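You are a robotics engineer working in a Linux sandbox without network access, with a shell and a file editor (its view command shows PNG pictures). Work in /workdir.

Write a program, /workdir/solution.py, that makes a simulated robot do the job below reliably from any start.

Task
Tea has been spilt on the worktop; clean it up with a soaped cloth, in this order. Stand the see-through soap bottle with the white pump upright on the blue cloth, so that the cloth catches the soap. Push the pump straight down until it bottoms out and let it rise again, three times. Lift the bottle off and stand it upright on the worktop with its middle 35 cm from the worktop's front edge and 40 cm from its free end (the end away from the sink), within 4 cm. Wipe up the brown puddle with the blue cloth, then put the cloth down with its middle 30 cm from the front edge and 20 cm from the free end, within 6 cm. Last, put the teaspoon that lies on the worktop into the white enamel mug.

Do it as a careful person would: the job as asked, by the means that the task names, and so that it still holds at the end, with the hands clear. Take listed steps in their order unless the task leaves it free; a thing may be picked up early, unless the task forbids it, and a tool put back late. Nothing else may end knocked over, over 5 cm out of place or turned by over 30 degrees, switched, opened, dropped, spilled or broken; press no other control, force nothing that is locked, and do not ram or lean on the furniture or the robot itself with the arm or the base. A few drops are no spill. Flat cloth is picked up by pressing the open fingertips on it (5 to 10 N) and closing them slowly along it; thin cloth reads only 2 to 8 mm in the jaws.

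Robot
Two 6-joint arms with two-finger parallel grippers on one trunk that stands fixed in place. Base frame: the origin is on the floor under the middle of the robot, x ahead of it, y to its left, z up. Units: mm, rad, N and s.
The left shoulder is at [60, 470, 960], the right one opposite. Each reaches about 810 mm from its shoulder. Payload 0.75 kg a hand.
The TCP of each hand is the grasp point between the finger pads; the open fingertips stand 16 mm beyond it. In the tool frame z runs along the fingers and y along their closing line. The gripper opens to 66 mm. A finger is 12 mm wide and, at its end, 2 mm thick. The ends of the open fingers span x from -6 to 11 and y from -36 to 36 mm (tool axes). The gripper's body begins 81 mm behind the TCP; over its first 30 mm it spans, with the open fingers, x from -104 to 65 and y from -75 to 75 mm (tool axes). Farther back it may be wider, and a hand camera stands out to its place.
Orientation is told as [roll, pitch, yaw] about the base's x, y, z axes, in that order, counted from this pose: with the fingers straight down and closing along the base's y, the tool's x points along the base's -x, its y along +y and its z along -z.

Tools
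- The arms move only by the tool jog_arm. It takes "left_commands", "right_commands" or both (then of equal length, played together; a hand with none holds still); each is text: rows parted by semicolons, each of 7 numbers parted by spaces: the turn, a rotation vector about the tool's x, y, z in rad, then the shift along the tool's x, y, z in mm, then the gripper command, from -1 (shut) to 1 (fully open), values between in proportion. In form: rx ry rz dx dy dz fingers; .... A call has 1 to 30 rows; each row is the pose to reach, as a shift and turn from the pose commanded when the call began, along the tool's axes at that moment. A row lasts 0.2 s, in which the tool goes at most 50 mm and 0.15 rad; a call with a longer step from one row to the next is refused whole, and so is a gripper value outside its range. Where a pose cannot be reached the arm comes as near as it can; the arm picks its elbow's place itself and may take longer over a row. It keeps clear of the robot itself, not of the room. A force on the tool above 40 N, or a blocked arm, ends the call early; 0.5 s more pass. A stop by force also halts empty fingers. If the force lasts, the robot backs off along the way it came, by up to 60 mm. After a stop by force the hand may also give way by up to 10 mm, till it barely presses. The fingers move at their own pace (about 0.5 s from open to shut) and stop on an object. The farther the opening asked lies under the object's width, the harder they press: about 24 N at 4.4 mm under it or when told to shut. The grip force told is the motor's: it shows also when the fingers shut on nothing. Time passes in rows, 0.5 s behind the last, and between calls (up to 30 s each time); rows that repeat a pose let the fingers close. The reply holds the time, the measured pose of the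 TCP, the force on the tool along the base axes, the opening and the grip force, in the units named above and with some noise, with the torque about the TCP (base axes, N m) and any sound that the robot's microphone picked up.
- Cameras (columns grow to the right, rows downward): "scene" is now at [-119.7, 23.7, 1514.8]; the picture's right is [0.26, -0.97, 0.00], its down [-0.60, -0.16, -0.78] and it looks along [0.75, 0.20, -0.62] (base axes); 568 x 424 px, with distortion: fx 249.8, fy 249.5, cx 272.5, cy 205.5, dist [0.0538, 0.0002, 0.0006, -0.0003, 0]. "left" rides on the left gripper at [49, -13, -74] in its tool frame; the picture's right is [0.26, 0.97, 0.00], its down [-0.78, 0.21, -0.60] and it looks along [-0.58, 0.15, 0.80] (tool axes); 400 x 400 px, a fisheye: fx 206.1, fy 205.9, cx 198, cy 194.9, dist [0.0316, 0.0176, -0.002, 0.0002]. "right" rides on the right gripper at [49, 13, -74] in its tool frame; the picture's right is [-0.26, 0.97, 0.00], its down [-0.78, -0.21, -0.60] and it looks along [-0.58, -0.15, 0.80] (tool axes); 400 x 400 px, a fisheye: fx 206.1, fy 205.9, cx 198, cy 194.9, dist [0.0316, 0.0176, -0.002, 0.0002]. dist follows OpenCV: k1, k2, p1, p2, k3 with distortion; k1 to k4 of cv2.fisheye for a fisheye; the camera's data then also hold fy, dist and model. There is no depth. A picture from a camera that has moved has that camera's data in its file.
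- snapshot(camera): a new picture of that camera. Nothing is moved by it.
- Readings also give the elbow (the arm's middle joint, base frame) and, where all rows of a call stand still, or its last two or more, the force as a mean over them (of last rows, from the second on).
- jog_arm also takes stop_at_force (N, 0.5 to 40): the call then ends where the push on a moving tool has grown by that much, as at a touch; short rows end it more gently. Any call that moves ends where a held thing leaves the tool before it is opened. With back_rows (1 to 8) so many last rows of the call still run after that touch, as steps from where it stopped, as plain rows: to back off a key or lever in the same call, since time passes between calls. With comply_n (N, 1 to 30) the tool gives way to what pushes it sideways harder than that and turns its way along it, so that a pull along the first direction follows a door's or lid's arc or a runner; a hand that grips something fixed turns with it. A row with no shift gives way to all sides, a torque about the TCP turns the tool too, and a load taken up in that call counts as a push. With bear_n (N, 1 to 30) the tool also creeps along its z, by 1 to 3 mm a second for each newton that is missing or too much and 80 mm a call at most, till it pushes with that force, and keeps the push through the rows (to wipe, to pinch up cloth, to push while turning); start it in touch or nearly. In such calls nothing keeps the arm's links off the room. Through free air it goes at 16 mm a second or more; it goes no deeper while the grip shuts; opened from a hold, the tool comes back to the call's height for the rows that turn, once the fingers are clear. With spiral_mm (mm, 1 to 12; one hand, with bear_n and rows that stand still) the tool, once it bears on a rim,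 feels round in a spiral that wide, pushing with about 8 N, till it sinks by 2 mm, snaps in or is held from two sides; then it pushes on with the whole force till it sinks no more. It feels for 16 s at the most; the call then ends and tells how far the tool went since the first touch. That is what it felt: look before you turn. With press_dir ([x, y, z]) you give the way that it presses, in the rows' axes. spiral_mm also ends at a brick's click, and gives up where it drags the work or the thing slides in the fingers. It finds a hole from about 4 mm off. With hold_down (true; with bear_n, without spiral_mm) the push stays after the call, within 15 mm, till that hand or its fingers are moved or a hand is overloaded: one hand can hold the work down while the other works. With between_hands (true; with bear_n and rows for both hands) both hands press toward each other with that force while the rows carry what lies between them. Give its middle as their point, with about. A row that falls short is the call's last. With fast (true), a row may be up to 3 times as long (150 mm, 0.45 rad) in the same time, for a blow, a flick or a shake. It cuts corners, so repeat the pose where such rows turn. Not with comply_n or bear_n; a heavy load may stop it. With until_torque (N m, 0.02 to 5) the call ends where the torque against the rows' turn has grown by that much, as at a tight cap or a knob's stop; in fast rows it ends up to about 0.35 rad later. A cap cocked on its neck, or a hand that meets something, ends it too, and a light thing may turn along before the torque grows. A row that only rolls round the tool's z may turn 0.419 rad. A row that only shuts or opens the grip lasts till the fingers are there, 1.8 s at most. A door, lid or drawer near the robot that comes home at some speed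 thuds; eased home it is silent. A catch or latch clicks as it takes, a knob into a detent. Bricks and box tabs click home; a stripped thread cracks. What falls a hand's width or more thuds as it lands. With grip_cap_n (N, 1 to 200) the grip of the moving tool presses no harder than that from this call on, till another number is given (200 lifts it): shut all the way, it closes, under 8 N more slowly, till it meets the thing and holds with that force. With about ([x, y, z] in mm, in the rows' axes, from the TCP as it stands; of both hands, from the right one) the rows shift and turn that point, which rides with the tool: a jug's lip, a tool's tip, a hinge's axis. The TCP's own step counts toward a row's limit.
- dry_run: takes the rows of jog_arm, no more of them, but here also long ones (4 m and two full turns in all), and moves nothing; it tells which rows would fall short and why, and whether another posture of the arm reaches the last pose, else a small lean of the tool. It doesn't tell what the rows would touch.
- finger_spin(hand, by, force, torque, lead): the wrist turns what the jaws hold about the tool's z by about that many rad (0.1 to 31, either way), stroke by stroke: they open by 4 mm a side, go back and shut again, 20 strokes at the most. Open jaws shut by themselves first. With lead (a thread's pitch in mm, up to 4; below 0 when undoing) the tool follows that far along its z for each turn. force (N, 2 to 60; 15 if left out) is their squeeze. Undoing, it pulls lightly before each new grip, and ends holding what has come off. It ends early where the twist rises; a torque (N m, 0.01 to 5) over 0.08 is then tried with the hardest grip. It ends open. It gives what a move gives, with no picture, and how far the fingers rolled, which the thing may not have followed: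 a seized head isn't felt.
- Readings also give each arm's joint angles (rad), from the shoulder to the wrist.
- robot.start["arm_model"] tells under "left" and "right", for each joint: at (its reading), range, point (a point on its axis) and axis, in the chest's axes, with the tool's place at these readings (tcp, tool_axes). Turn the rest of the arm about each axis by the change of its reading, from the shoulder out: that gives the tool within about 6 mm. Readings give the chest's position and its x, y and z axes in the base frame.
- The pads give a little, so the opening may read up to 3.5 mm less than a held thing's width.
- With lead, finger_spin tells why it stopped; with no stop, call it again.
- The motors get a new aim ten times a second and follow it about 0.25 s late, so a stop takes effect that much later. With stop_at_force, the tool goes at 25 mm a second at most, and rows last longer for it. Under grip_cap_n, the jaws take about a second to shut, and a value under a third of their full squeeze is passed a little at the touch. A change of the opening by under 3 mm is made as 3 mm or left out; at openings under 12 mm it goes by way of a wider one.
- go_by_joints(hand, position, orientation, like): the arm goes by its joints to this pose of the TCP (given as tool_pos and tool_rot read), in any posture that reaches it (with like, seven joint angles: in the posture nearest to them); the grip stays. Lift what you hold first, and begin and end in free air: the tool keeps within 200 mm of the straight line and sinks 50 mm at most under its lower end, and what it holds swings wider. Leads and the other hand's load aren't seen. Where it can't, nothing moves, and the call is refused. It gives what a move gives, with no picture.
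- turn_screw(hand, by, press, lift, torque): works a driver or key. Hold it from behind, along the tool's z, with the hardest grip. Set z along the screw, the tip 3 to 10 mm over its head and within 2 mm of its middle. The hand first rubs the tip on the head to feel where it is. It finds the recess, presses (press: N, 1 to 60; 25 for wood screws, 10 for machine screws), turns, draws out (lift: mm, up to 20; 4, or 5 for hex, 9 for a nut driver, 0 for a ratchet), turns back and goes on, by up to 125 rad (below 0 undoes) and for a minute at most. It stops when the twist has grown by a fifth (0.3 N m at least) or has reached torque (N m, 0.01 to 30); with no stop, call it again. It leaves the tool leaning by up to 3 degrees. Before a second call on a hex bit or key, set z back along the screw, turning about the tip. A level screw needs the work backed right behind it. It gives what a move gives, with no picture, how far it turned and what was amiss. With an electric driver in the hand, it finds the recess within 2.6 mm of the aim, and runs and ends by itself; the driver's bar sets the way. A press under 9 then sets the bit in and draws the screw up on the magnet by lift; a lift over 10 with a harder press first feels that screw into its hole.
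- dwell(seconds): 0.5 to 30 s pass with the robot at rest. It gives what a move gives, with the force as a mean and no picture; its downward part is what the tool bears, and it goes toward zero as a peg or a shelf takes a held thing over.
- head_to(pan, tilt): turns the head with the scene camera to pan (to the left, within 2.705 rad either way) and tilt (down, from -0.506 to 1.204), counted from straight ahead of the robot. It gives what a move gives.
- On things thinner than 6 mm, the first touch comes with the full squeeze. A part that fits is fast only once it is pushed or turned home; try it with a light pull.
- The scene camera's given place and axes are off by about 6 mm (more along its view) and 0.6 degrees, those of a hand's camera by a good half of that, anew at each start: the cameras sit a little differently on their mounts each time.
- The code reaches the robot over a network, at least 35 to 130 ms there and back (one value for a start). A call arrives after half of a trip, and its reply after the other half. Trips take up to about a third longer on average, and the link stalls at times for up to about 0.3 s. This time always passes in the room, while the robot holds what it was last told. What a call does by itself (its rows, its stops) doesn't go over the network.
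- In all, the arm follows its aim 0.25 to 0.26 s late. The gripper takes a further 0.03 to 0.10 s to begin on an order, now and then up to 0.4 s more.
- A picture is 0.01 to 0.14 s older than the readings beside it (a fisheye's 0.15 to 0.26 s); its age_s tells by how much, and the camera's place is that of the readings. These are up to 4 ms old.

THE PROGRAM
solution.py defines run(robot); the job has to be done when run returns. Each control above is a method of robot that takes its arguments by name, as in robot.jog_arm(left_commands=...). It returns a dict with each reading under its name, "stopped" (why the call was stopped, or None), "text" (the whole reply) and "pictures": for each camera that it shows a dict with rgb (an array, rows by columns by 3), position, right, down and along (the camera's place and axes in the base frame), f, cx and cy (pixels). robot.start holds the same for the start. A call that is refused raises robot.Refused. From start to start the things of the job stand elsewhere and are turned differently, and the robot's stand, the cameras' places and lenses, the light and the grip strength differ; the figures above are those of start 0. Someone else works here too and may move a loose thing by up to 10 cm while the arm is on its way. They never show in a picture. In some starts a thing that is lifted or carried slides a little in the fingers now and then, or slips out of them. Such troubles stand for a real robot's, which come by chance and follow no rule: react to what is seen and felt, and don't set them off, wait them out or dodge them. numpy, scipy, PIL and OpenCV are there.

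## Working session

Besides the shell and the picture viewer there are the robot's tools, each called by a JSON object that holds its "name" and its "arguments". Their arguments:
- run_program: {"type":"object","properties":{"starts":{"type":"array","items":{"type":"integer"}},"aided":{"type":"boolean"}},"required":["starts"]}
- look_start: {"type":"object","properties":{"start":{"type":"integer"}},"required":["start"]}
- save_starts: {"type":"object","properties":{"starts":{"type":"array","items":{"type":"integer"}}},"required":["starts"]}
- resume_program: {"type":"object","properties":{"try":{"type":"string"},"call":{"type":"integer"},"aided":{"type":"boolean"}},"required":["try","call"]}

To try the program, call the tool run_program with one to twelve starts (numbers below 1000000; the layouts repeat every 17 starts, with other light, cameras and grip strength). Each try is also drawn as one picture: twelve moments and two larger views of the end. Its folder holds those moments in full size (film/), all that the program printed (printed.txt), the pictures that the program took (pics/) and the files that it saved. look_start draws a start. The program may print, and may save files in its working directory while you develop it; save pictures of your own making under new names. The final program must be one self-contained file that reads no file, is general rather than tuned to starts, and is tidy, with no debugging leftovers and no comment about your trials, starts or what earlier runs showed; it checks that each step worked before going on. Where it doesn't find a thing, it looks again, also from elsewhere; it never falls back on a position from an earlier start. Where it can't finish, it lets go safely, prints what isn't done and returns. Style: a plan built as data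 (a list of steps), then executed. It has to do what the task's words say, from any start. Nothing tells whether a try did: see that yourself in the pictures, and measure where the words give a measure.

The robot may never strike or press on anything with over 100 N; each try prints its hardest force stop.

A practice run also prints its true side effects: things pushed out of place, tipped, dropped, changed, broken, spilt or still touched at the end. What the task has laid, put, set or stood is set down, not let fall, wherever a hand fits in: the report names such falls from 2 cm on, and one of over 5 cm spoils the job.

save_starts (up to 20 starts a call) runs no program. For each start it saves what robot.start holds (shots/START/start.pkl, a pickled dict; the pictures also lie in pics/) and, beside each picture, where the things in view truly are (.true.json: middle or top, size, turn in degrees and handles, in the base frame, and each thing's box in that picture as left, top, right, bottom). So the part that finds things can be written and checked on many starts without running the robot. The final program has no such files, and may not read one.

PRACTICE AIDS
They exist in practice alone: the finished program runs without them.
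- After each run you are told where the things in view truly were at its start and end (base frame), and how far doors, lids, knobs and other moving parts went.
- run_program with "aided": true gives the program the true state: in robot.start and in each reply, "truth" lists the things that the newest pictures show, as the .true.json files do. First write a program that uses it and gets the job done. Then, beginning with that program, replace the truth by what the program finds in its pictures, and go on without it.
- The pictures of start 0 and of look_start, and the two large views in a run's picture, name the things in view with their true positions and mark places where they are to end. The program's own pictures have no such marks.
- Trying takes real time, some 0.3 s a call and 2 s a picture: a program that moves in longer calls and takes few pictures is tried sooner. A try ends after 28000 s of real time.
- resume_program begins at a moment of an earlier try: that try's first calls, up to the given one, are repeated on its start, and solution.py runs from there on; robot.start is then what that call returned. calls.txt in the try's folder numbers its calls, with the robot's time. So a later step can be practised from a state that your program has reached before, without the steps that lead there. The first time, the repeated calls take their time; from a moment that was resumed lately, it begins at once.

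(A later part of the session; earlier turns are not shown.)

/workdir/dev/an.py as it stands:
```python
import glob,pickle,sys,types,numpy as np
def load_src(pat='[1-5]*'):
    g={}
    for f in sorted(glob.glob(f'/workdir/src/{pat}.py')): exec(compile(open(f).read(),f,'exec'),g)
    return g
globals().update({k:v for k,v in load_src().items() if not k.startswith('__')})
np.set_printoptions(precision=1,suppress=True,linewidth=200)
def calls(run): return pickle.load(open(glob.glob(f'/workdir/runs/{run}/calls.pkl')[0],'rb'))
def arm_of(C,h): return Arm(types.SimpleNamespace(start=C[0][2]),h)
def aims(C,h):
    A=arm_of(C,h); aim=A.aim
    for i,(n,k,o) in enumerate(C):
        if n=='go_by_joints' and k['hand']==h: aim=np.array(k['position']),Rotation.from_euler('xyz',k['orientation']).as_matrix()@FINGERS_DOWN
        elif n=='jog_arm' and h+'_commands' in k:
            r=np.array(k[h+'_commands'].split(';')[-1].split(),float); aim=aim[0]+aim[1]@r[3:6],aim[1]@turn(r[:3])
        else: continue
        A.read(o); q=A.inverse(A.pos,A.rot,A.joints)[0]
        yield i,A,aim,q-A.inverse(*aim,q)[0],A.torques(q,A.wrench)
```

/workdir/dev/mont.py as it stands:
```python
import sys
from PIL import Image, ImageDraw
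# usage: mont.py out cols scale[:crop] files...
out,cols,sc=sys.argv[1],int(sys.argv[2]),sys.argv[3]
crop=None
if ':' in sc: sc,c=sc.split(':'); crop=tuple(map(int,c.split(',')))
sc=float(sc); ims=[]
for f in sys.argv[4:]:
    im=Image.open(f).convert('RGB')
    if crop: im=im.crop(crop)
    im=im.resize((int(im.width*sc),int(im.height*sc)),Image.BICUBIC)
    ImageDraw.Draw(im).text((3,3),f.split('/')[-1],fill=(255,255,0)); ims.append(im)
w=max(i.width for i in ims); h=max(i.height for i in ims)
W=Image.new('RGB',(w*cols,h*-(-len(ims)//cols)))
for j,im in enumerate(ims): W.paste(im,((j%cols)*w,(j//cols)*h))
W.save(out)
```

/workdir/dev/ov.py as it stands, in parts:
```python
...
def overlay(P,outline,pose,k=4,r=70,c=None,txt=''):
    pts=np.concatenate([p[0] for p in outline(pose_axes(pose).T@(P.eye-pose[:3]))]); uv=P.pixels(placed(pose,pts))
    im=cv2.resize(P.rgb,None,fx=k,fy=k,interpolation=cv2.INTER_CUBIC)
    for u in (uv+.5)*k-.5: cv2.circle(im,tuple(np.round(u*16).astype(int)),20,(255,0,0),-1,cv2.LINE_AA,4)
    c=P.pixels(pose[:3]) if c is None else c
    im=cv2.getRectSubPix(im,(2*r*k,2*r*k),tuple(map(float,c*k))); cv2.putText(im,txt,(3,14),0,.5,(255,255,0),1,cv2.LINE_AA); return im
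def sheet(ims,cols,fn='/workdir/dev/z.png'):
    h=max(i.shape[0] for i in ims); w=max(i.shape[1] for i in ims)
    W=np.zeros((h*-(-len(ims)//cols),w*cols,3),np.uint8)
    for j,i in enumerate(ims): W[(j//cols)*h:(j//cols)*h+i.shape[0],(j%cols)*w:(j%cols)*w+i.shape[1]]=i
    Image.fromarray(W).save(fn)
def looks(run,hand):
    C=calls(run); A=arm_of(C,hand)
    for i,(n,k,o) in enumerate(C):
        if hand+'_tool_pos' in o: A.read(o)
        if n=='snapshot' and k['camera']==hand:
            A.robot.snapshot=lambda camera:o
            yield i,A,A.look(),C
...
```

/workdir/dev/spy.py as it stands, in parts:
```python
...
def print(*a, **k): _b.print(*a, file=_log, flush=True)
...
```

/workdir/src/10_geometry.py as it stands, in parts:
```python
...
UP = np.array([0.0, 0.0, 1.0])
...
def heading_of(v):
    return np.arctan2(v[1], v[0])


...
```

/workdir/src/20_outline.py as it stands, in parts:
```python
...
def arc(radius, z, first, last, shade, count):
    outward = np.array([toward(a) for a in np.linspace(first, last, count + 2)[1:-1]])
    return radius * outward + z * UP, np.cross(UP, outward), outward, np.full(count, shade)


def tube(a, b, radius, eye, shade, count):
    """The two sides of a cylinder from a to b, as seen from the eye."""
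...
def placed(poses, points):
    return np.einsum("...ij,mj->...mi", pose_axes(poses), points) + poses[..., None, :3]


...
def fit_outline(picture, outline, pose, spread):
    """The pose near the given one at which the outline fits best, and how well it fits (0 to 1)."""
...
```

```bash
cd /workdir && cat > dev/lg.sh <<'E'
#!/bin/bash
# compact log: lg.sh RUN [from-pattern] [to-pattern]
sed -n "/${2:-=====}/,/${3:-ZZZZ}/p" /workdir/runs/$1/log.txt | grep -v "TEXT \['left_mean\|snapshot\|TEXT \['stops so far" | sed "s/, 'press_dir[^}]*//; s/ \+/ /g; s/, / /g" | cut -c1-${W:-170}
E
chmod +x dev/lg.sh; dev/lg.sh 011_start0 | head -330
```

```text
===== look over the worktop
 #1 head_to {'pan': 0.15 'tilt': 0.8}
edge 0.5195003
edge 0.37992495
corner [275.99 465.97 910. ] tea [673.47 235.04 910. ]
===== stand the bottle on the cloth
bottle 0.25957557559013367
seen [ 457.81 22.52 1070. 0. 0. 3.2 ]
 #6 t8.3 L jog27 [412.5 173.4 1103.8] F [2.4 1.7 6.2] w 65.9 
 miss [-0.32 0.33 3.47] [ 0.36 -0.07 2.04 1.62 0.89 1.21] [ 0. -0.01 -0.01 -0.01 -0.01 0.01]
camera [4.25 1.6 0.08] 0.638080366686952
bottle fit [ 440.42 14.56 1064.21] [ 0.21 0.74 186.59] 0.41
 #8 t11.4 L jog7 [416.7 94.6 1082.5] F [-9.8 9.1 -0.5] w 65.9 
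 miss [ 0.06 -0.16 2.94]
bottle fit [ 442. 15.22 1068.49] [ -0.18 0.13 185.58] 0.42
 #10 t13.9 L jog5 [432.0 48.3 1076.1] F [-10.8 10.6 -1.1] w 65.9 
 miss [-0.04 -0.34 3.34]
bottle fit [ 443.38 15.5 1068.86] [ 0.15 0.12 185.66] 0.41
 #12 t16.4 L jog5 [443.9 16.0 1068.8] F [-10.3 10.8 0.4] w 65.9 
 miss [ 0.71 -0.11 2.87]
bottle fit [ 444.08 14.48 1069.34] [ 0.67 0.18 181.24] 0.43
 #14 t18.5 L jog3 [444.8 15.7 1069.7] F [-12.5 8.5 -0.5] w 65.9 
 miss [0.91 0.58 3.29]
bottle fit [ 444.32 14.76 1069.38] [ 0.76 0.28 180.64] 0.42
 #16 t20.6 L jog3 [444.1 15.4 1068.2] F [3.2 -2.0 4.5] w 65.9 
 miss [-0.02 0.01 1.74]
Could not stand the bottle on the cloth: the fingers did not get round the collar
 #17 t22.3 L jog6 [418.3 99.8 1091.3] F [13.3 -10.7 -0.8] w 65.9 
 miss [-0.49 0.37 3.16]
 #18 t28.5 L jog28 [300.7 471.1 1160.7] F [0.9 -1.3 -8.1] w 65.9 
 miss [0.2 0.8 2.7] [-0.01 -0.34 1.58 0. 1.9 -0. ] [-0. -0. -0.01 0. 0. 0. ]
bottle 0.2607153356075287
seen [ 457.81 22.52 1070. 0. 0. 3.2 ]
 #21 t34.9 L jog27 [412.5 172.6 1103.6] F [1.5 1.4 5.1] w 65.9 
 miss [-0.32 -0.47 3.27] [ 0.36 -0.07 2.04 1.63 0.89 1.21] [ 0. -0.01 -0. -0.01 -0.01 0.01]
bottle fit [ 440.61 14.43 1064.37] [ 0.12 0.67 189.04] 0.41
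 #23 t37.8 L jog7 [417.5 93.9 1083.5] F [-10.6 9.1 -0.3] w 65.9 
 miss [ 0.69 -0.76 3.95]
bottle fit [ 442.08 16.27 1068.47] [ -0.18 0.17 186.41] 0.42
 #25 t40.2 L jog5 [432.5 48.9 1075.9] F [-10.5 9.9 -0.1] w 65.9 
 miss [ 0.39 -0.78 3.16]
bottle fit [ 442.94 15.61 1069.05] [ 0.06 0. 184.68] 0.41
 #27 t42.7 L jog5 [442.7 16.3 1068.5] F [-11.5 12.6 -1.6] w 65.9 
 miss [-0.07 0.09 2.39]
bottle fit [ 444.08 14.61 1068.99] [ 0.72 0.27 181.46] 0.42
 #29 t44.8 L jog3 [445.9 15.8 1069.0] F [-11.8 10.7 -0.5] w 65.9 
 miss [2.01 0.56 2.93]
bottle fit [ 444.64 14.9 1069.22] [ 0.74 0.17 180.9 ] 0.41
 #31 t46.9 L jog3 [445.1 16.4 1067.9] F [-2.5 -0.7 3.4] w 65.9 
 miss [0.65 0.87 1.61]
Could not stand the bottle on the cloth: the fingers did not get round the collar
 #32 t48.6 L jog6 [419.8 99.7 1089.6] F [12.8 -9.8 -1.2] w 65.9 
 miss [-0. -0.76 1.83]
 #33 t54.8 L jog28 [301.2 471.6 1160.2] F [5.0 -0.6 -5.3] w 65.9 
 miss [0.7 1.3 2.2] [-0.01 -0.33 1.58 0. 1.9 -0.01] [-0.01 0. -0.01 0. 0. -0.01]
bottle 0.25684621930122375
seen [ 457.81 22.52 1070. 0. 0. 3.2 ]
 #36 t61.2 L jog27 [412.8 172.6 1103.7] F [2.7 0.9 5.5] w 65.9 
 miss [-0.02 -0.47 3.37] [ 0.36 -0.07 2.04 1.62 0.89 1.21] [ 0. -0.01 -0.01 -0.01 -0.01 0.01]
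bottle fit [ 439.33 19.14 1066.53] [ -1.31 0.25 185.38] 0.42
 #38 t63.8 L jog6 [415.8 98.7 1082.7] F [-10.5 8.4 -1.0] w 65.9 
 miss [ 0.38 -1.02 3.18]
bottle fit [ 441.91 15.07 1068.71] [ -0.13 0.07 185.82] 0.42
 #40 t66.2 L jog5 [431.3 47.3 1075.2] F [-11.1 10.0 -0.4] w 65.9 
 miss [-0.64 -1.18 2.21]
bottle fit [ 443.44 15.89 1069.26] [ 0.15 -0.27 184.41] 0.41
 #42 t68.7 L jog5 [442.6 16.2 1068.2] F [-11.0 11.4 -0.3] w 65.9 
 miss [-0.68 -0.29 1.88]
bottle fit [ 444.06 14.66 1069.23] [ 0.66 0.21 181.38] 0.42
 #44 t70.9 L jog3 [443.6 15.7 1068.0] F [-8.5 8.9 1.4] w 29.1 
 #45 t72.7 L jog6 [443.8 15.2 1105.7] F [3.0 -0.4 -14.0] w 29.1 
 miss [ 0.2 -0.5 2.7]
bottle fit [ 443.97 13.83 1107.39] [ 0.86 -0.53 181.76] 0.41
grip [-1.05 0.19 0.97] clear 38.16178930203864
 #47 t75.8 L jog8 [454.0 94.7 1106.1] F [15.9 -11.4 -4.7] w 29.1 
 miss [ 0.08 -0.15 3.57]
bottle fit [ 454.08 93.16 1107.35] [ -0.05 -0.73 187.73] 0.39
grip [-1.47 0.48 1.15] clear 38.11755659392361
 #49 t78.9 L jog8 [464.2 174.8 1106.7] F [16.8 -6.9 -4.6] w 29.1 
 miss [0.06 0.9 3.72]
bottle fit [ 464.49 172.89 1108.52] [ 0.22 -0.83 191.4 ] 0.35
grip [-0.83 0.64 1.38] clear 39.29528084613776
 #51 t82.0 L jog8 [473.4 253.4 1106.8] F [16.0 -4.9 -4.7] w 29.1 
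 miss [-0.62 0.32 4.4 ]
bottle fit [ 474.16 251.77 1107.78] [ 0.79 -0.53 203.6 ] 0.36
grip [-1.67 0.39 1.51] clear 38.54804607579058
 #53 t84.7 L jog6 [473.2 252.6 1085.4] F [0.9 -0.4 2.9] w 29.1 
 miss [-0.67 -0.28 7.15]
 #54 t85.7 L jog2 [472.4 251.9 1081.4] F [1.9 -0.4 2.3] w 29.1 
 #55 t86.6 L jog2 [472.2 251.8 1077.2] F [1.0 -1.7 2.9] w 29.1 
 #56 t87.6 L jog2 [472.4 251.9 1073.4] F [-0.1 -0.2 2.6] w 29.1 
 #57 t88.6 L jog2 [472.2 251.8 1072.2] F [0.6 -0.9 4.8] w 29.1 
 #58 t90.8 L jog3 [472.2 251.9 1071.9] F [0.3 0.0 0.7] w 48.1 
 #59 t91.9 L jog3 [471.5 249.8 1072.9] F [2.2 0.4 4.9] w 48.1 
 miss [-1.18 -1.02 2.95]
 #60 t93.7 L jog3 [471.5 249.8 1072.7] F [-0.8 0.2 0.9] w 65.9 
 #61 t95.5 L jog6 [414.4 319.1 1094.0] F [14.0 -3.0 -0.2] w 65.9 
 miss [-1.77 0.4 4.25]
 #62 t101.8 L jog29 [300.7 469.1 1159.7] F [1.9 -0.4 -8.5] w 65.9 
 miss [ 0.2 -1.2 1.7] [ 0. -0.34 1.58 0. 1.9 -0.01] [ 0. -0. -0.01 0. -0. -0. ]
===== push the pump (1 of 3)
bottle 0.2661350965499878
 #64 t105.7 L jog15 [491.7 265.3 1185.2] F [-19.5 9.6 -17.1] w 65.9 
 miss [-0.44 -1.06 4.45] [ 0.45 0.38 0.64 -0.01 1.84 0. ] [ 0. -0. -0.01 -0. -0. 0. ]
bottle fit [ 483.8 263.49 1075.21] [ -0.42 -1.83 203.61] 0.35
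 #66 t107.8 L jog3 [482.7 261.6 1167.5] F [23.0 -10.2 15.6] w 65.9 
 miss [-0.05 -2.05 1.56]
bottle fit [ 488.4 263.59 1069.75] [ 0.16 -3.91 205.63] 0.33
 #68 t110.2 L jog3 [482.2 260.8 1167.5] F [21.3 -9.8 15.4] w 0.0 
 #69 t112.0 L jog6 [487.4 263.0 1139.9] F [20.1 -9.7 12.8] w 0.0 
 miss [ 1.8 -0.38 1.49]
 #70 t114.9 L jog12 [483.7 265.6 1121.1] F [12.5 -5.9 21.6] w 0.0 {'bear_n': 15} 
 #71 t116.7 L jog6 [482.5 266.0 1120.5] F [13.2 -6.5 29.4] w 0.0 {'bear_n': 19} 
sunk 9.848221992855542 off [-1.56 2. -9.85]
 #72 t118.9 L jog8 [484.7 263.6 1160.1] F [-18.3 9.3 -16.0] w 0.0 
 miss [-0.9 0.22 -0.31]
 #73 t121.7 L jog3 [483.9 263.4 1160.3] F [-1.8 1.5 -2.7] w 65.9 
===== push the pump (2 of 3)
bottle fit [ 483.53 263.84 1077.95] [ -2.2 -4.21 205.75] 0.32
 #75 t124.1 L jog3 [484.4 262.9 1160.4] F [7.4 -3.9 8.8] w 0.0 
 #76 t125.5 L jog4 [481.4 264.7 1143.9] F [19.6 -9.8 13.1] w 0.0 
 miss [ 0.98 -0.86 -2.67]
 #77 t128.4 L jog12 [477.6 266.7 1120.9] F [12.3 -6.2 22.0] w 0.0 {'bear_n': 15} 
 #78 t130.2 L jog6 [476.7 267.0 1120.3] F [11.6 -5.0 29.2] w 0.0 {'bear_n': 19} 
sunk 18.207733924985178 off [ -2.36 0.83 -18.21]
 #79 t132.6 L jog9 [480.5 266.2 1167.9] F [-17.8 8.4 -16.3] w 0.0 
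 miss [ 0.08 0.64 -0.67]
 #80 t135.4 L jog3 [480.0 266.4 1167.7] F [6.2 -4.0 6.8] w 65.9 
===== push the pump (3 of 3)
bottle fit [ 487.21 264.23 1075.47] [ 0.43 -5.19 205.22] 0.32
 #82 t137.9 L jog3 [479.0 266.8 1168.2] F [-1.1 0.3 -0.5] w 0.0 
 #83 t139.6 L jog6 [483.9 261.9 1142.1] F [20.3 -9.5 13.5] w 0.0 
 miss [ 0.53 -1.98 -1.95]
 #84 t142.6 L jog12 [479.4 263.5 1121.1] F [13.4 -6.0 21.1] w 0.0 {'bear_n': 15} 
 #85 t144.3 L jog6 [479.2 263.5 1120.6] F [13.0 -6.7 29.8] w 0.0 {'bear_n': 19} 
sunk 15.400264309828117 off [ -2.82 -0.95 -15.4 ]
 #86 t146.5 L jog8 [482.7 262.8 1166.3] F [-18.8 9.3 -16.8] w 0.0 
 miss [-0.67 -1.08 0.25]
 #87 t148.9 L jog3 [482.2 262.3 1166.8] F [8.3 -3.9 10.0] w 65.9 
===== stand the bottle at its place
 #88 t150.8 L jog6 [458.2 275.5 1239.8] F [15.7 -7.4 12.8] w 65.9 
 miss [ -0.52 1.65 -13.11]
 #89 t155.4 L jog20 [303.5 470.3 1156.4] F [11.0 -1.1 9.8] w 65.9 
 miss [ 3. 0. -1.6] [ 0. -0.33 1.58 -0. 1.9 -0.02] [ 0. 0.01 -0. -0. -0.01 -0.01]
bottle 0.25965240597724915
seen [ 493.81 266.52 1070. 0. 0. 3.6 ]
 #91 t162.1 L jog29 [393.9 388.8 1099.9] F [11.4 4.4 1.8] w 65.9 
 miss [ 0.81 1.69 -0.43] [-0.32 -0.38 2.36 1.51 1.14 1.21] [-0. 0. -0.01 -0.01 0. -0. ]
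bottle fit [ 477.34 251.94 1066.8 ] [ -1.58 0.88 206.49] 0.37
 #93 t165.0 L jog7 [425.0 316.9 1081.4] F [-12.0 3.0 -2.6] w 65.9 
 miss [1.13 0.28 0.82]
bottle fit [ 479.59 251.37 1070.91] [ -1.36 0.73 200.05] 0.34
 #95 t167.5 L jog5 [457.8 279.3 1074.8] F [-11.6 3.3 -2.2] w 65.9 
 miss [ 0.5 1.07 -0.1 ]
bottle fit [ 481.99 250.05 1071.91] [ -2.28 0.18 203.48] 0.33
 #97 t170.2 L jog6 [482.6 251.2 1068.9] F [-11.1 5.1 -1.0] w 65.9 
 miss [ 1.02 0.79 -0.06]
bottle fit [ 482.32 252.1 1072.98] [ 0.48 0.39 204.77] 0.35
 #99 t172.5 L jog3 [483.8 250.3 1069.8] F [-6.4 0.8 0.3] w 27.9 
 #100 t174.1 L jog5 [482.5 249.4 1103.1] F [3.0 0.1 -14.3] w 27.9 
 miss [-1.3 -0.9 -1.7]
bottle fit [ 480.96 251.46 1107.12] [ 3.84 -1.63 209.95] 0.38
grip [ 0.45 -0.07 -3.3 ] clear 34.136152055410776
 #102 t177.2 L jog8 [528.8 185.1 1105.9] F [-15.0 6.9 -7.4] w 27.9 
 miss [-0.99 0.29 1.91]
bottle fit [ 527.63 186.92 1109.45] [ 3.46 -2.54 212.94] 0.37
grip [ 0.09 -0.08 -2.77] clear 36.461359681541126
 #104 t180.3 L jog8 [574.0 119.1 1105.5] F [-18.2 8.3 -6.2] w 27.9 
 miss [-1.48 -0.94 1.06]
bottle fit [ 573.24 120.72 1108.82] [ 3.14 -3.17 213.45] 0.38
grip [-0.06 -0.22 -2.35] clear 35.84051011020006
 #106 t183.4 L jog8 [617.8 53.2 1104.6] F [-22.5 11.5 -6.5] w 27.7 
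 miss [-3.34 -1.97 -0.06]
bottle fit [ 616.68 54.77 1107.81] [ 2.44 -3.9 214.66] 0.36
grip [-0.2 0.2 -2.49] clear 34.8298232468012
 #108 t186.1 L jog6 [622.4 55.8 1079.3] F [2.9 -1.4 1.2] w 27.7 
 miss [ 0.81 0.53 -0.47]
 #109 t187.0 L jog2 [622.2 56.1 1076.3] F [0.6 -0.6 1.8] w 27.7 
 #110 t188.0 L jog2 [622.1 56.2 1070.8] F [3.7 -2.3 2.2] w 27.7 
 #111 t188.9 L jog2 [622.2 56.5 1068.4] F [2.6 -2.6 1.7] w 27.7 
 #112 t189.9 L jog2 [622.3 56.2 1065.1] F [2.3 -2.3 1.9] w 27.7 
 #113 t190.9 L jog2 [623.1 57.6 1065.0] F [11.0 -5.0 3.9] w 27.7 
 #114 t193.3 L jog3 [623.2 58.1 1064.2] F [0.5 -0.6 -0.3] w 47.9 
 #115 t194.4 L jog3 [621.4 60.2 1061.3] F [20.6 -11.7 -3.6] w 47.9 
 miss [-0.38 0.05 -3.15]
 #116 t195.8 L jog3 [621.3 60.4 1061.6] F [14.3 -7.9 -4.1] w 65.7 
 #117 t197.6 L jog6 [577.3 137.4 1075.8] F [17.4 -8.4 -2.4] w 65.7 
 miss [-0.12 0.22 -2.51]
 #118 t203.9 L jog29 [302.5 472.9 1156.8] F [10.6 -1.7 5.9] w 65.7 
 miss [ 2. 2.6 -1.2] [-0.01 -0.33 1.58 -0.01 1.9 -0.02] [-0.01 0.01 -0. -0.01 -0. -0.02]
bottle 0.27821028232574463
bottle fit [ 660.11 70.84 1059.58] [ -1.57 5.72 191.25] 0.44
at goal [ 5.86 1.25 160. ] [ 28.16 -0.43 149.58]
===== wipe up the puddle
 #121 t208.3 L jog13 [423.5 238.9 1016.0] F [1.5 -0.2 6.5] w 65.7 
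 miss [-0.38 0.49 -0.03] [ 0.63 -0.09 1.95 -0.2 0.71 0.34] [-0. -0. 0. -0. -0.01 -0.01]
 #123 t210.3 L jog7 [422.9 238.1 944.3] F [0.4 -2.4 7.9] w 65.7 
 miss [-0.98 -0.31 0.27]
 #124 t213.3 L jog12 [424.8 237.3 930.0] F [-3.4 2.0 10.0] w 65.7 {'bear_n': 7} 
 #125 t219.2 L jog16 [426.7 236.3 930.2] F [-1.0 2.1 -1.8] w 11.2 {'bear_n': 7} stopped in row 11 (left hand): the held thing left the tool; the commanded pose is now the
Could not wipe up the puddle: the left arm stopped in row 11 (left hand): the held thing left the tool; the commanded pose is now the measured one
 #126 t221.0 L jog3 [426.3 235.8 930.5] F [-3.2 1.6 -2.1] w 65.7 
 #127 t222.8 L jog6 [377.1 256.7 1007.7] F [9.6 -6.8 -2.2] w 65.9 
 miss [-0.2 -0.12 4.69]
 #128 t226.2 L jog14 [301.9 470.3 1158.0] F [1.5 -1.6 -7.9] w 65.9 
 miss [1.4 0. 0. ] [-0. -0.33 1.58 0. 1.9 -0.01] [-0. 0. -0. -0. -0. -0.]
 #130 t229.4 L jog13 [424.5 238.8 1017.3] F [1.1 0.4 5.2] w 65.9 
 miss [0.62 0.39 1.27] [ 0.63 -0.09 1.94 -0.2 0.71 0.35] [-0. -0. -0. -0. -0. 0.]
 #132 t231.4 L jog7 [423.9 237.3 945.7] F [1.3 -0.6 6.7] w 65.9 
 miss [ 0.02 -1.11 1.67]
 #133 t234.4 L jog12 [426.0 235.9 930.0] F [1.0 -1.7 12.0] w 65.9 {'bear_n': 7} 
 #134 t251.6 L jog16 [426.7 234.8 929.7] F [2.1 -1.6 13.4] w 8.7 {'bear_n': 7} 
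 #135 t253.1 L jog5 [427.0 234.6 947.1] F [2.4 -0.6 -9.0] w 8.4 
 miss [ 0.3 -0.2 -2.6]
 #136 t256.3 L jog13 [610.8 223.2 956.9] F [-18.0 7.6 -3.4] w 8.4 
 miss [ 0.17 1.13 -0.96]
 #137 t257.7 L jog4 [611.4 224.4 941.2] F [3.2 -1.7 7.2] w 8.4 
 miss [ 0.6 1.2 -0.7]
 #138 t259.4 L jog6 [612.7 223.8 934.8] F [2.5 -0.6 10.5] w 8.4 {'bear_n': 7} 
 #139 t264.2 L jog21 [619.2 227.7 932.6] F [20.7 -4.6 14.3] w 8.4 {'bear_n': 7} 
 #140 t268.9 L jog21 [609.3 244.7 932.6] F [19.6 -4.7 14.2] w 8.4 {'bear_n': 7} 
 #141 t273.7 L jog21 [610.9 200.0 932.9] F [20.1 -6.4 13.8] w 8.4 {'bear_n': 7} 
 #142 t275.4 L jog6 [607.1 194.7 945.6] F [2.1 -0.4 -8.7] w 8.4 
 miss [-3.8 -5.3 -7.3]
 #143 t278.6 L jog13 [438.9 253.8 957.7] F [12.9 -7.6 0.2] w 8.4 
 miss [2.97 4.29 0.07]
tea left 0
===== put the cloth down at its place
 #145 t281.4 L jog11 [589.2 264.7 958.0] F [-16.6 3.7 -2.4] w 8.4 
 miss [2.51 6.03 0.42]
 #146 t282.8 L jog4 [590.1 264.9 944.1] F [2.8 -1.6 6.7] w 8.4 
 miss [0.9 0.2 1.1]
 #147 t284.8 L jog3 [590.1 265.5 943.8] F [3.7 -0.4 1.7] w 65.9 
 #148 t286.6 L jog6 [536.5 288.0 1013.3] F [15.5 -5.6 -0.4] w 65.9 
 miss [0.2 2.19 0.27]
 #149 t289.9 L jog14 [300.1 472.9 1157.4] F [1.7 -0.5 -8.4] w 65.9 
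 miss [-0.4 2.6 -0.6] [-0.02 -0.34 1.59 0.01 1.89 -0. ] [-0.01 -0.01 0.01 0. -0.01 0. ]
cloth off [-17.53 -13.31 5. ]
===== put the spoon into the mug
mug score 0.5275247097015381
bottle 0.2783891260623932
rim [623.81 -67.48 989. ]
spoon score 0.7443927526473999
spoon [ 401.81 -169.48 917. ] 123.75888374825783
leans (np.float64(0.2999999999999998) np.float64(-1.1102230246251565e-16)) 120.0
 #154 t298.8 R jog30 [419.7 -195.0 1031.2] F [-13.8 -9.1 -3.8] w 65.9 
 miss [0.14 1.06 4.43] [ 0.52 0.32 1.26 0.3 1.57 -1.64] [ 0. -0. -0.01 -0. 0. 0. ]
camera [-1.8 -0.83 -2.01] 0.6164500537512935
spoon score 0.6707231998443604
spoon [ 401.81 -178.48 917. ] 121.46705256773453
 #156 t303.0 R jog8 [418.5 -205.5 968.9] F [0.8 2.6 4.1] w 65.9 
 miss [0.01 0.23 2.14]
spoon score 0.7311671376228333
spoon [ 402.81 -180.48 917. ] 122.61296815799618
 #158 t306.6 R jog5 [420.6 -207.1 940.1] F [2.3 1.1 6.3] w 35.9 
 miss [0.57 0.3 3.34]
 #159 t307.5 R jog2 [420.5 -207.4 936.7] F [1.8 1.2 5.7] w 35.9 
 #160 t308.5 R jog2 [421.0 -207.2 932.5] F [3.0 1.4 5.7] w 35.9 
 #161 t309.5 R jog2 [420.9 -207.1 928.7] F [1.4 0.7 6.1] w 35.9 
 #162 t310.4 R jog2 [421.2 -207.5 926.0] F [2.7 0.8 9.9] w 36.3 
 #163 t311.4 R jog2 [421.7 -207.4 925.9] F [7.9 2.5 18.4] w 37.0 
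 #165 t312.8 R jog3 [421.3 -207.5 925.6] F [-2.4 -1.9 12.9] w 7.4 
tip [-94.97 0. 40.35] [-0.95 0. 0.3 ]
choice [10.53 80.21] 114.99867772420012
 #167 t315.2 R jog9 [422.5 -207.7 1016.4] F [0.9 1.3 -8.6] w 7.4 
 miss [ 1.2 -0.2 0.8]
 #169 t320.7 R jog24 [490.2 -90.6 1113.6] F [8.1 11.3 -1.5] w 7.4 
 miss [-2.24 1.3 2.15] [ 0.96 0.24 1.63 -1.63 0.77 -1.31] [ 0. -0. -0. 0.01 -0. -0.01]
mug score 0.419015496969223
rim [679.81 36.52 989. ]
 #172 t324.2 R jog13 [603.1 21.9 1113.1] F [-10.8 -16.0 -0.9] w 7.4 
 miss [ 0.59 -0.25 1.65]
 #174 t326.0 R jog6 [629.5 20.6 1082.6] F [-1.6 -0.5 3.0] w 7.4 
 miss [-27.09 -11.6 -28.85]
 #177 t328.6 R jog9 [643.3 23.6 1041.1] F [-4.5 -6.6 1.1] w 7.4 
 miss [-17.96 -9.47 14.65]
 #178 t329.5 R jog2 [644.2 23.5 1031.7] F [6.2 9.6 -1.7] w 7.4 
 #179 t330.6 R jog2 [644.7 23.5 1026.2] F [7.8 10.5 -2.1] w 7.4 
touch False
 #182 t332.1 R jog3 [645.8 22.1 1022.5] F [8.9 12.1 -4.0] w 30.6 
 #183 t333.7 R jog5 [587.2 9.3 1054.7] F [17.7 20.3 -2.5] w 65.9 
 miss [-1.04 0.76 2.08]
 #185 t335.5 R jog6 [499.5 -10.0 1071.7] F [10.2 15.0 -3.5] w 65.9 
 miss [-1.26 0.9 2.18]
 #186 t342.3 R jog30 [301.2 -470.3 1160.5] F [11.4 1.8 7.8] w 65.9 
 #187 t343.3 R jog2 [300.8 -470.3 1160.2] F [10.4 1.1 6.2] w 65.9 
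 miss [0.2 0. 1.5] [-0. -0.34 1.58 0.01 1.9 0. ] [-0. 0. -0.01 0.01 0. 0. ]
All done.
```

View /workdir/runs/011_start0/film.png

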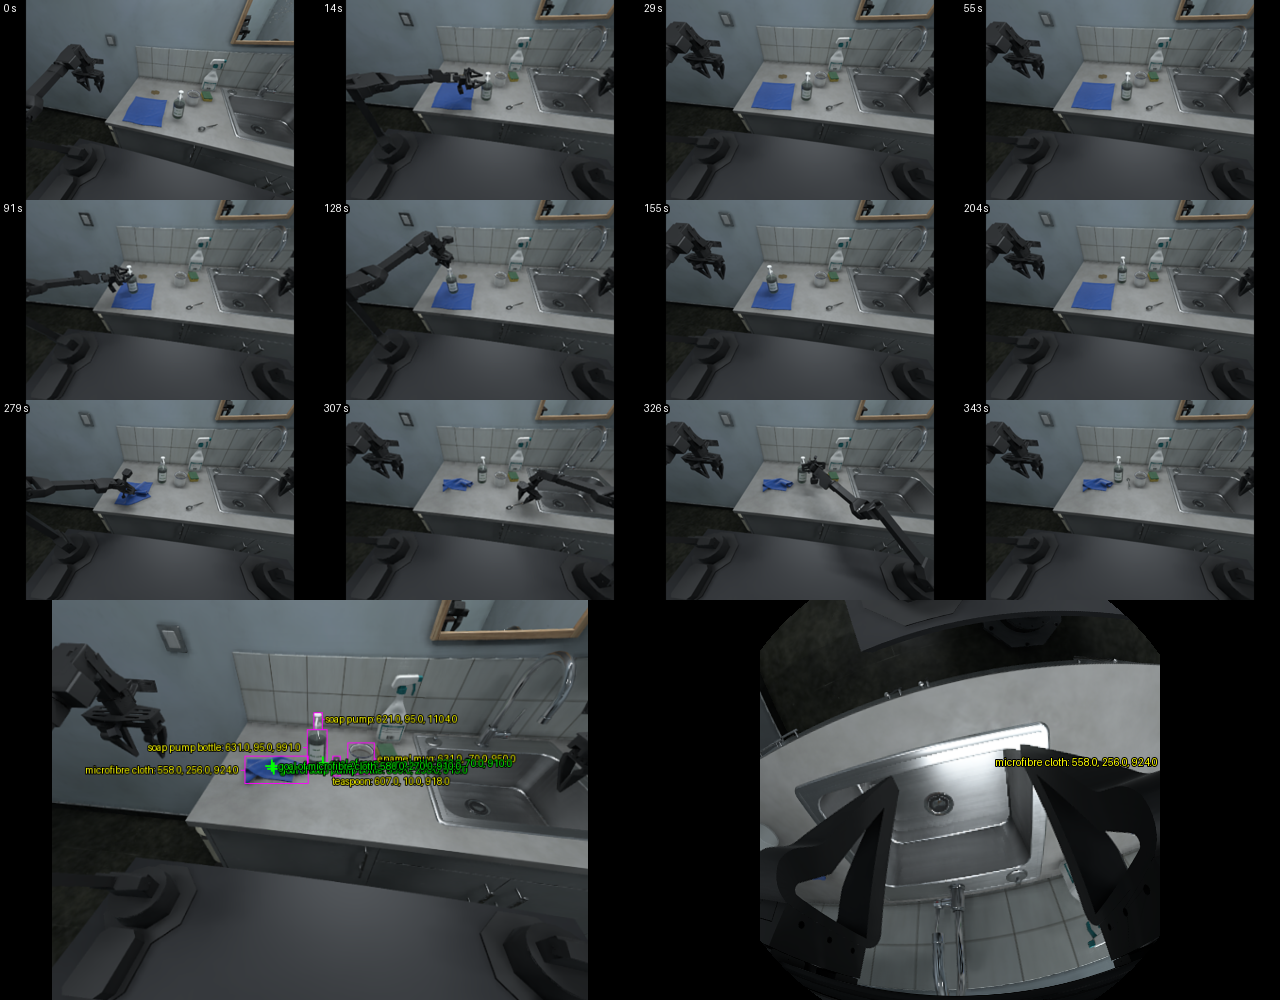

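```bash
cd /workdir && python dev/mont.py dev/z.png 4 1 $(ls runs/011_start0/pics/*right.png | tail -10 | head -8); cd dev; cat > t14.py <<'E'
from ov import *
ims=[]
for i,A,P,C in looks('011_start0','left'):
    if i in (65,67,74,81):
        p,fit=fit_outline(P,bottle_outline,np.r_[484,263,1072,0,0,np.radians(204)],[6,6,8,.04,.04,.1])
        print(i,placed(p,44*UP[None])[0],np.degrees(p[3:]),round(fit,2))
        ims.append(overlay(P,bottle_outline,p,3,65))
sheet(ims,4,'z2.png')
E
python t14.py; wc -l ../src/*
```

```text
camera [4.3 1.6 0.1] 0.638080366686952
65 [ 482.5  263.8 1118.8] [ -0.4  -1.8 203.8] 0.35
67 [ 485.3  263.4 1113.8] [  0.2  -3.9 205.5] 0.33
74 [ 481.5  264.1 1119.5] [  0.8  -5.  205.4] 0.28
81 [ 483.3  263.8 1118.9] [  0.4  -5.2 205.2] 0.32
  104 ../src/10_geometry.py
   95 ../src/20_outline.py
  193 ../src/30_scene.py
  168 ../src/40_arm.py
  352 ../src/50_job.py
  912 total
```

View /workdir/dev/z.png

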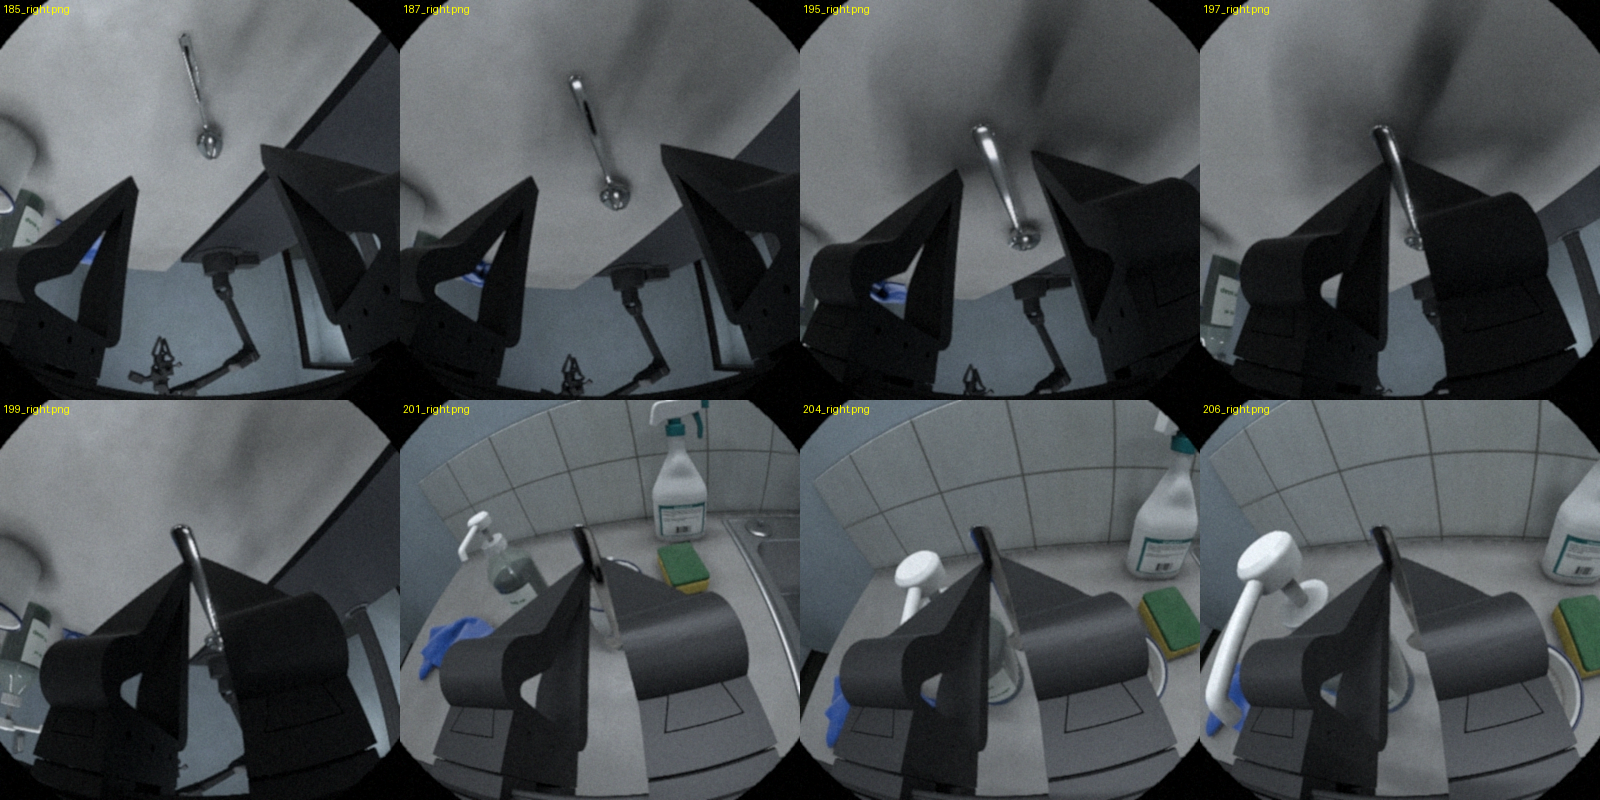

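View /workdir/dev/z2.png

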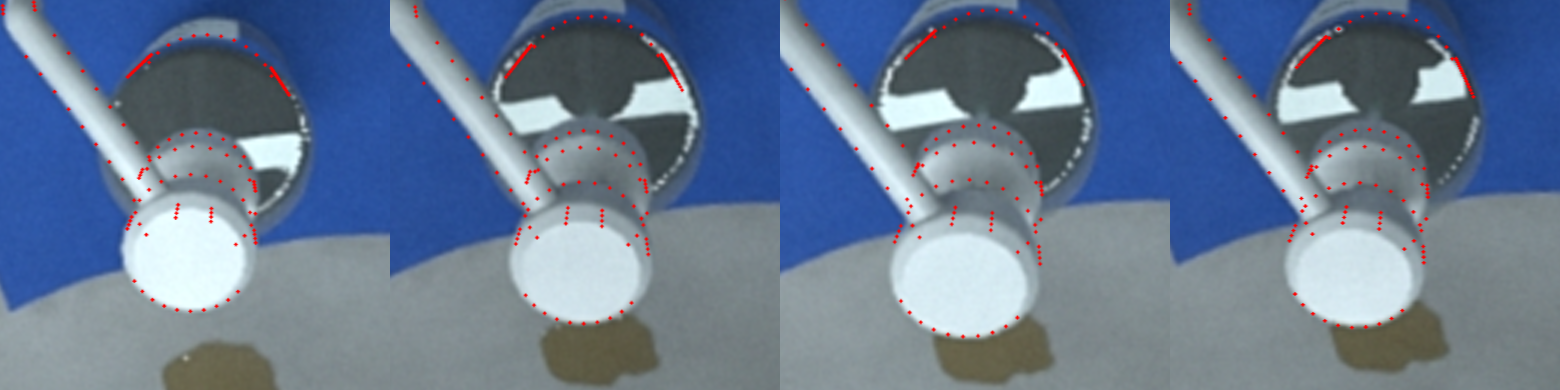

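```bash
cd /workdir/dev && cat > t14.py <<'E'
from ov import *
def pump_outline(eye):
    a=heading_of(eye)
    return [arc(11.5, 44, a - 1.9, a + 1.9, 1, 14), arc(14.2, 41, a + 1.5, a + 4.8, 1, 18), arc(16, -8, a - 1.5, a + 1.5, 1, 10),
            *tube([18, 0, 36.3], [58, 0, 34.1], 3.6, eye, 1, 8)]
ims=[]
for run,idx,c in (('011_start0',(65,67,74,81),(484,263)),('006_start0',(17,39),(448,258))):
  for i,A,P,C in looks(run,'left'):
    if i in idx:
      for d in ((0,0),(18,-10),(-15,15)):
        p,fit=fit_outline(P,pump_outline,np.r_[c[0]+d[0],c[1]+d[1],1072,0,0,np.radians(200)],[14,14,6,.02,.02,.1])
        print(i,placed(p,44*UP[None])[0],np.degrees(p[3:]),round(fit,2))
      ims.append(overlay(P,pump_outline,p,3,65))
sheet(ims,4,'z2.png')
E
python t14.py
```

```text
camera [4.3 1.6 0.1] 0.638080366686952
65 [ 481.6  263.9 1121.9] [  0.3  -0.9 203.2] 0.51
65 [ 481.5  263.9 1122.1] [  0.1  -0.8 203.1] 0.51
65 [ 481.6  263.9 1122. ] [  0.3  -1.  203.2] 0.51
67 [ 483.7  263.8 1117.8] [  0.   -5.5 203.9] 0.47
67 [ 483.7  263.8 1117.8] [  0.2  -5.5 204. ] 0.47
67 [ 483.7  263.8 1117.7] [  0.1  -5.5 203.9] 0.47
74 [ 482.8  264.  1121.1] [  0.9  -0.4 203. ] 0.5
74 [ 482.8  264.  1121.1] [  1.   -0.4 203. ] 0.5
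74 [ 482.8  264.  1121.1] [  1.   -0.3 203. ] 0.5
81 [ 484.1  263.8 1120.3] [  0.8  -0.8 203.5] 0.52
81 [ 484.2  263.8 1120.3] [  0.8  -0.7 203.5] 0.52
81 [ 484.2  263.8 1120.3] [  0.8  -0.8 203.5] 0.52
camera [ 4.   1.4 -0.3] 0.6421920096876066
17 [ 450.5  252.9 1126.4] [  5.9   2.4 206.4] 0.55
17 [ 450.6  252.9 1126.2] [  6.    2.5 206.3] 0.55
17 [ 450.6  252.8 1126.6] [  6.    2.6 206.4] 0.55
39 [ 450.   251.3 1131.9] [  6.9   2.2 204.9] 0.61
39 [ 449.7  251.  1132.8] [  7.1   1.6 205. ] 0.6
39 [ 450.   250.9 1133. ] [  7.4   2.3 204.9] 0.6
```

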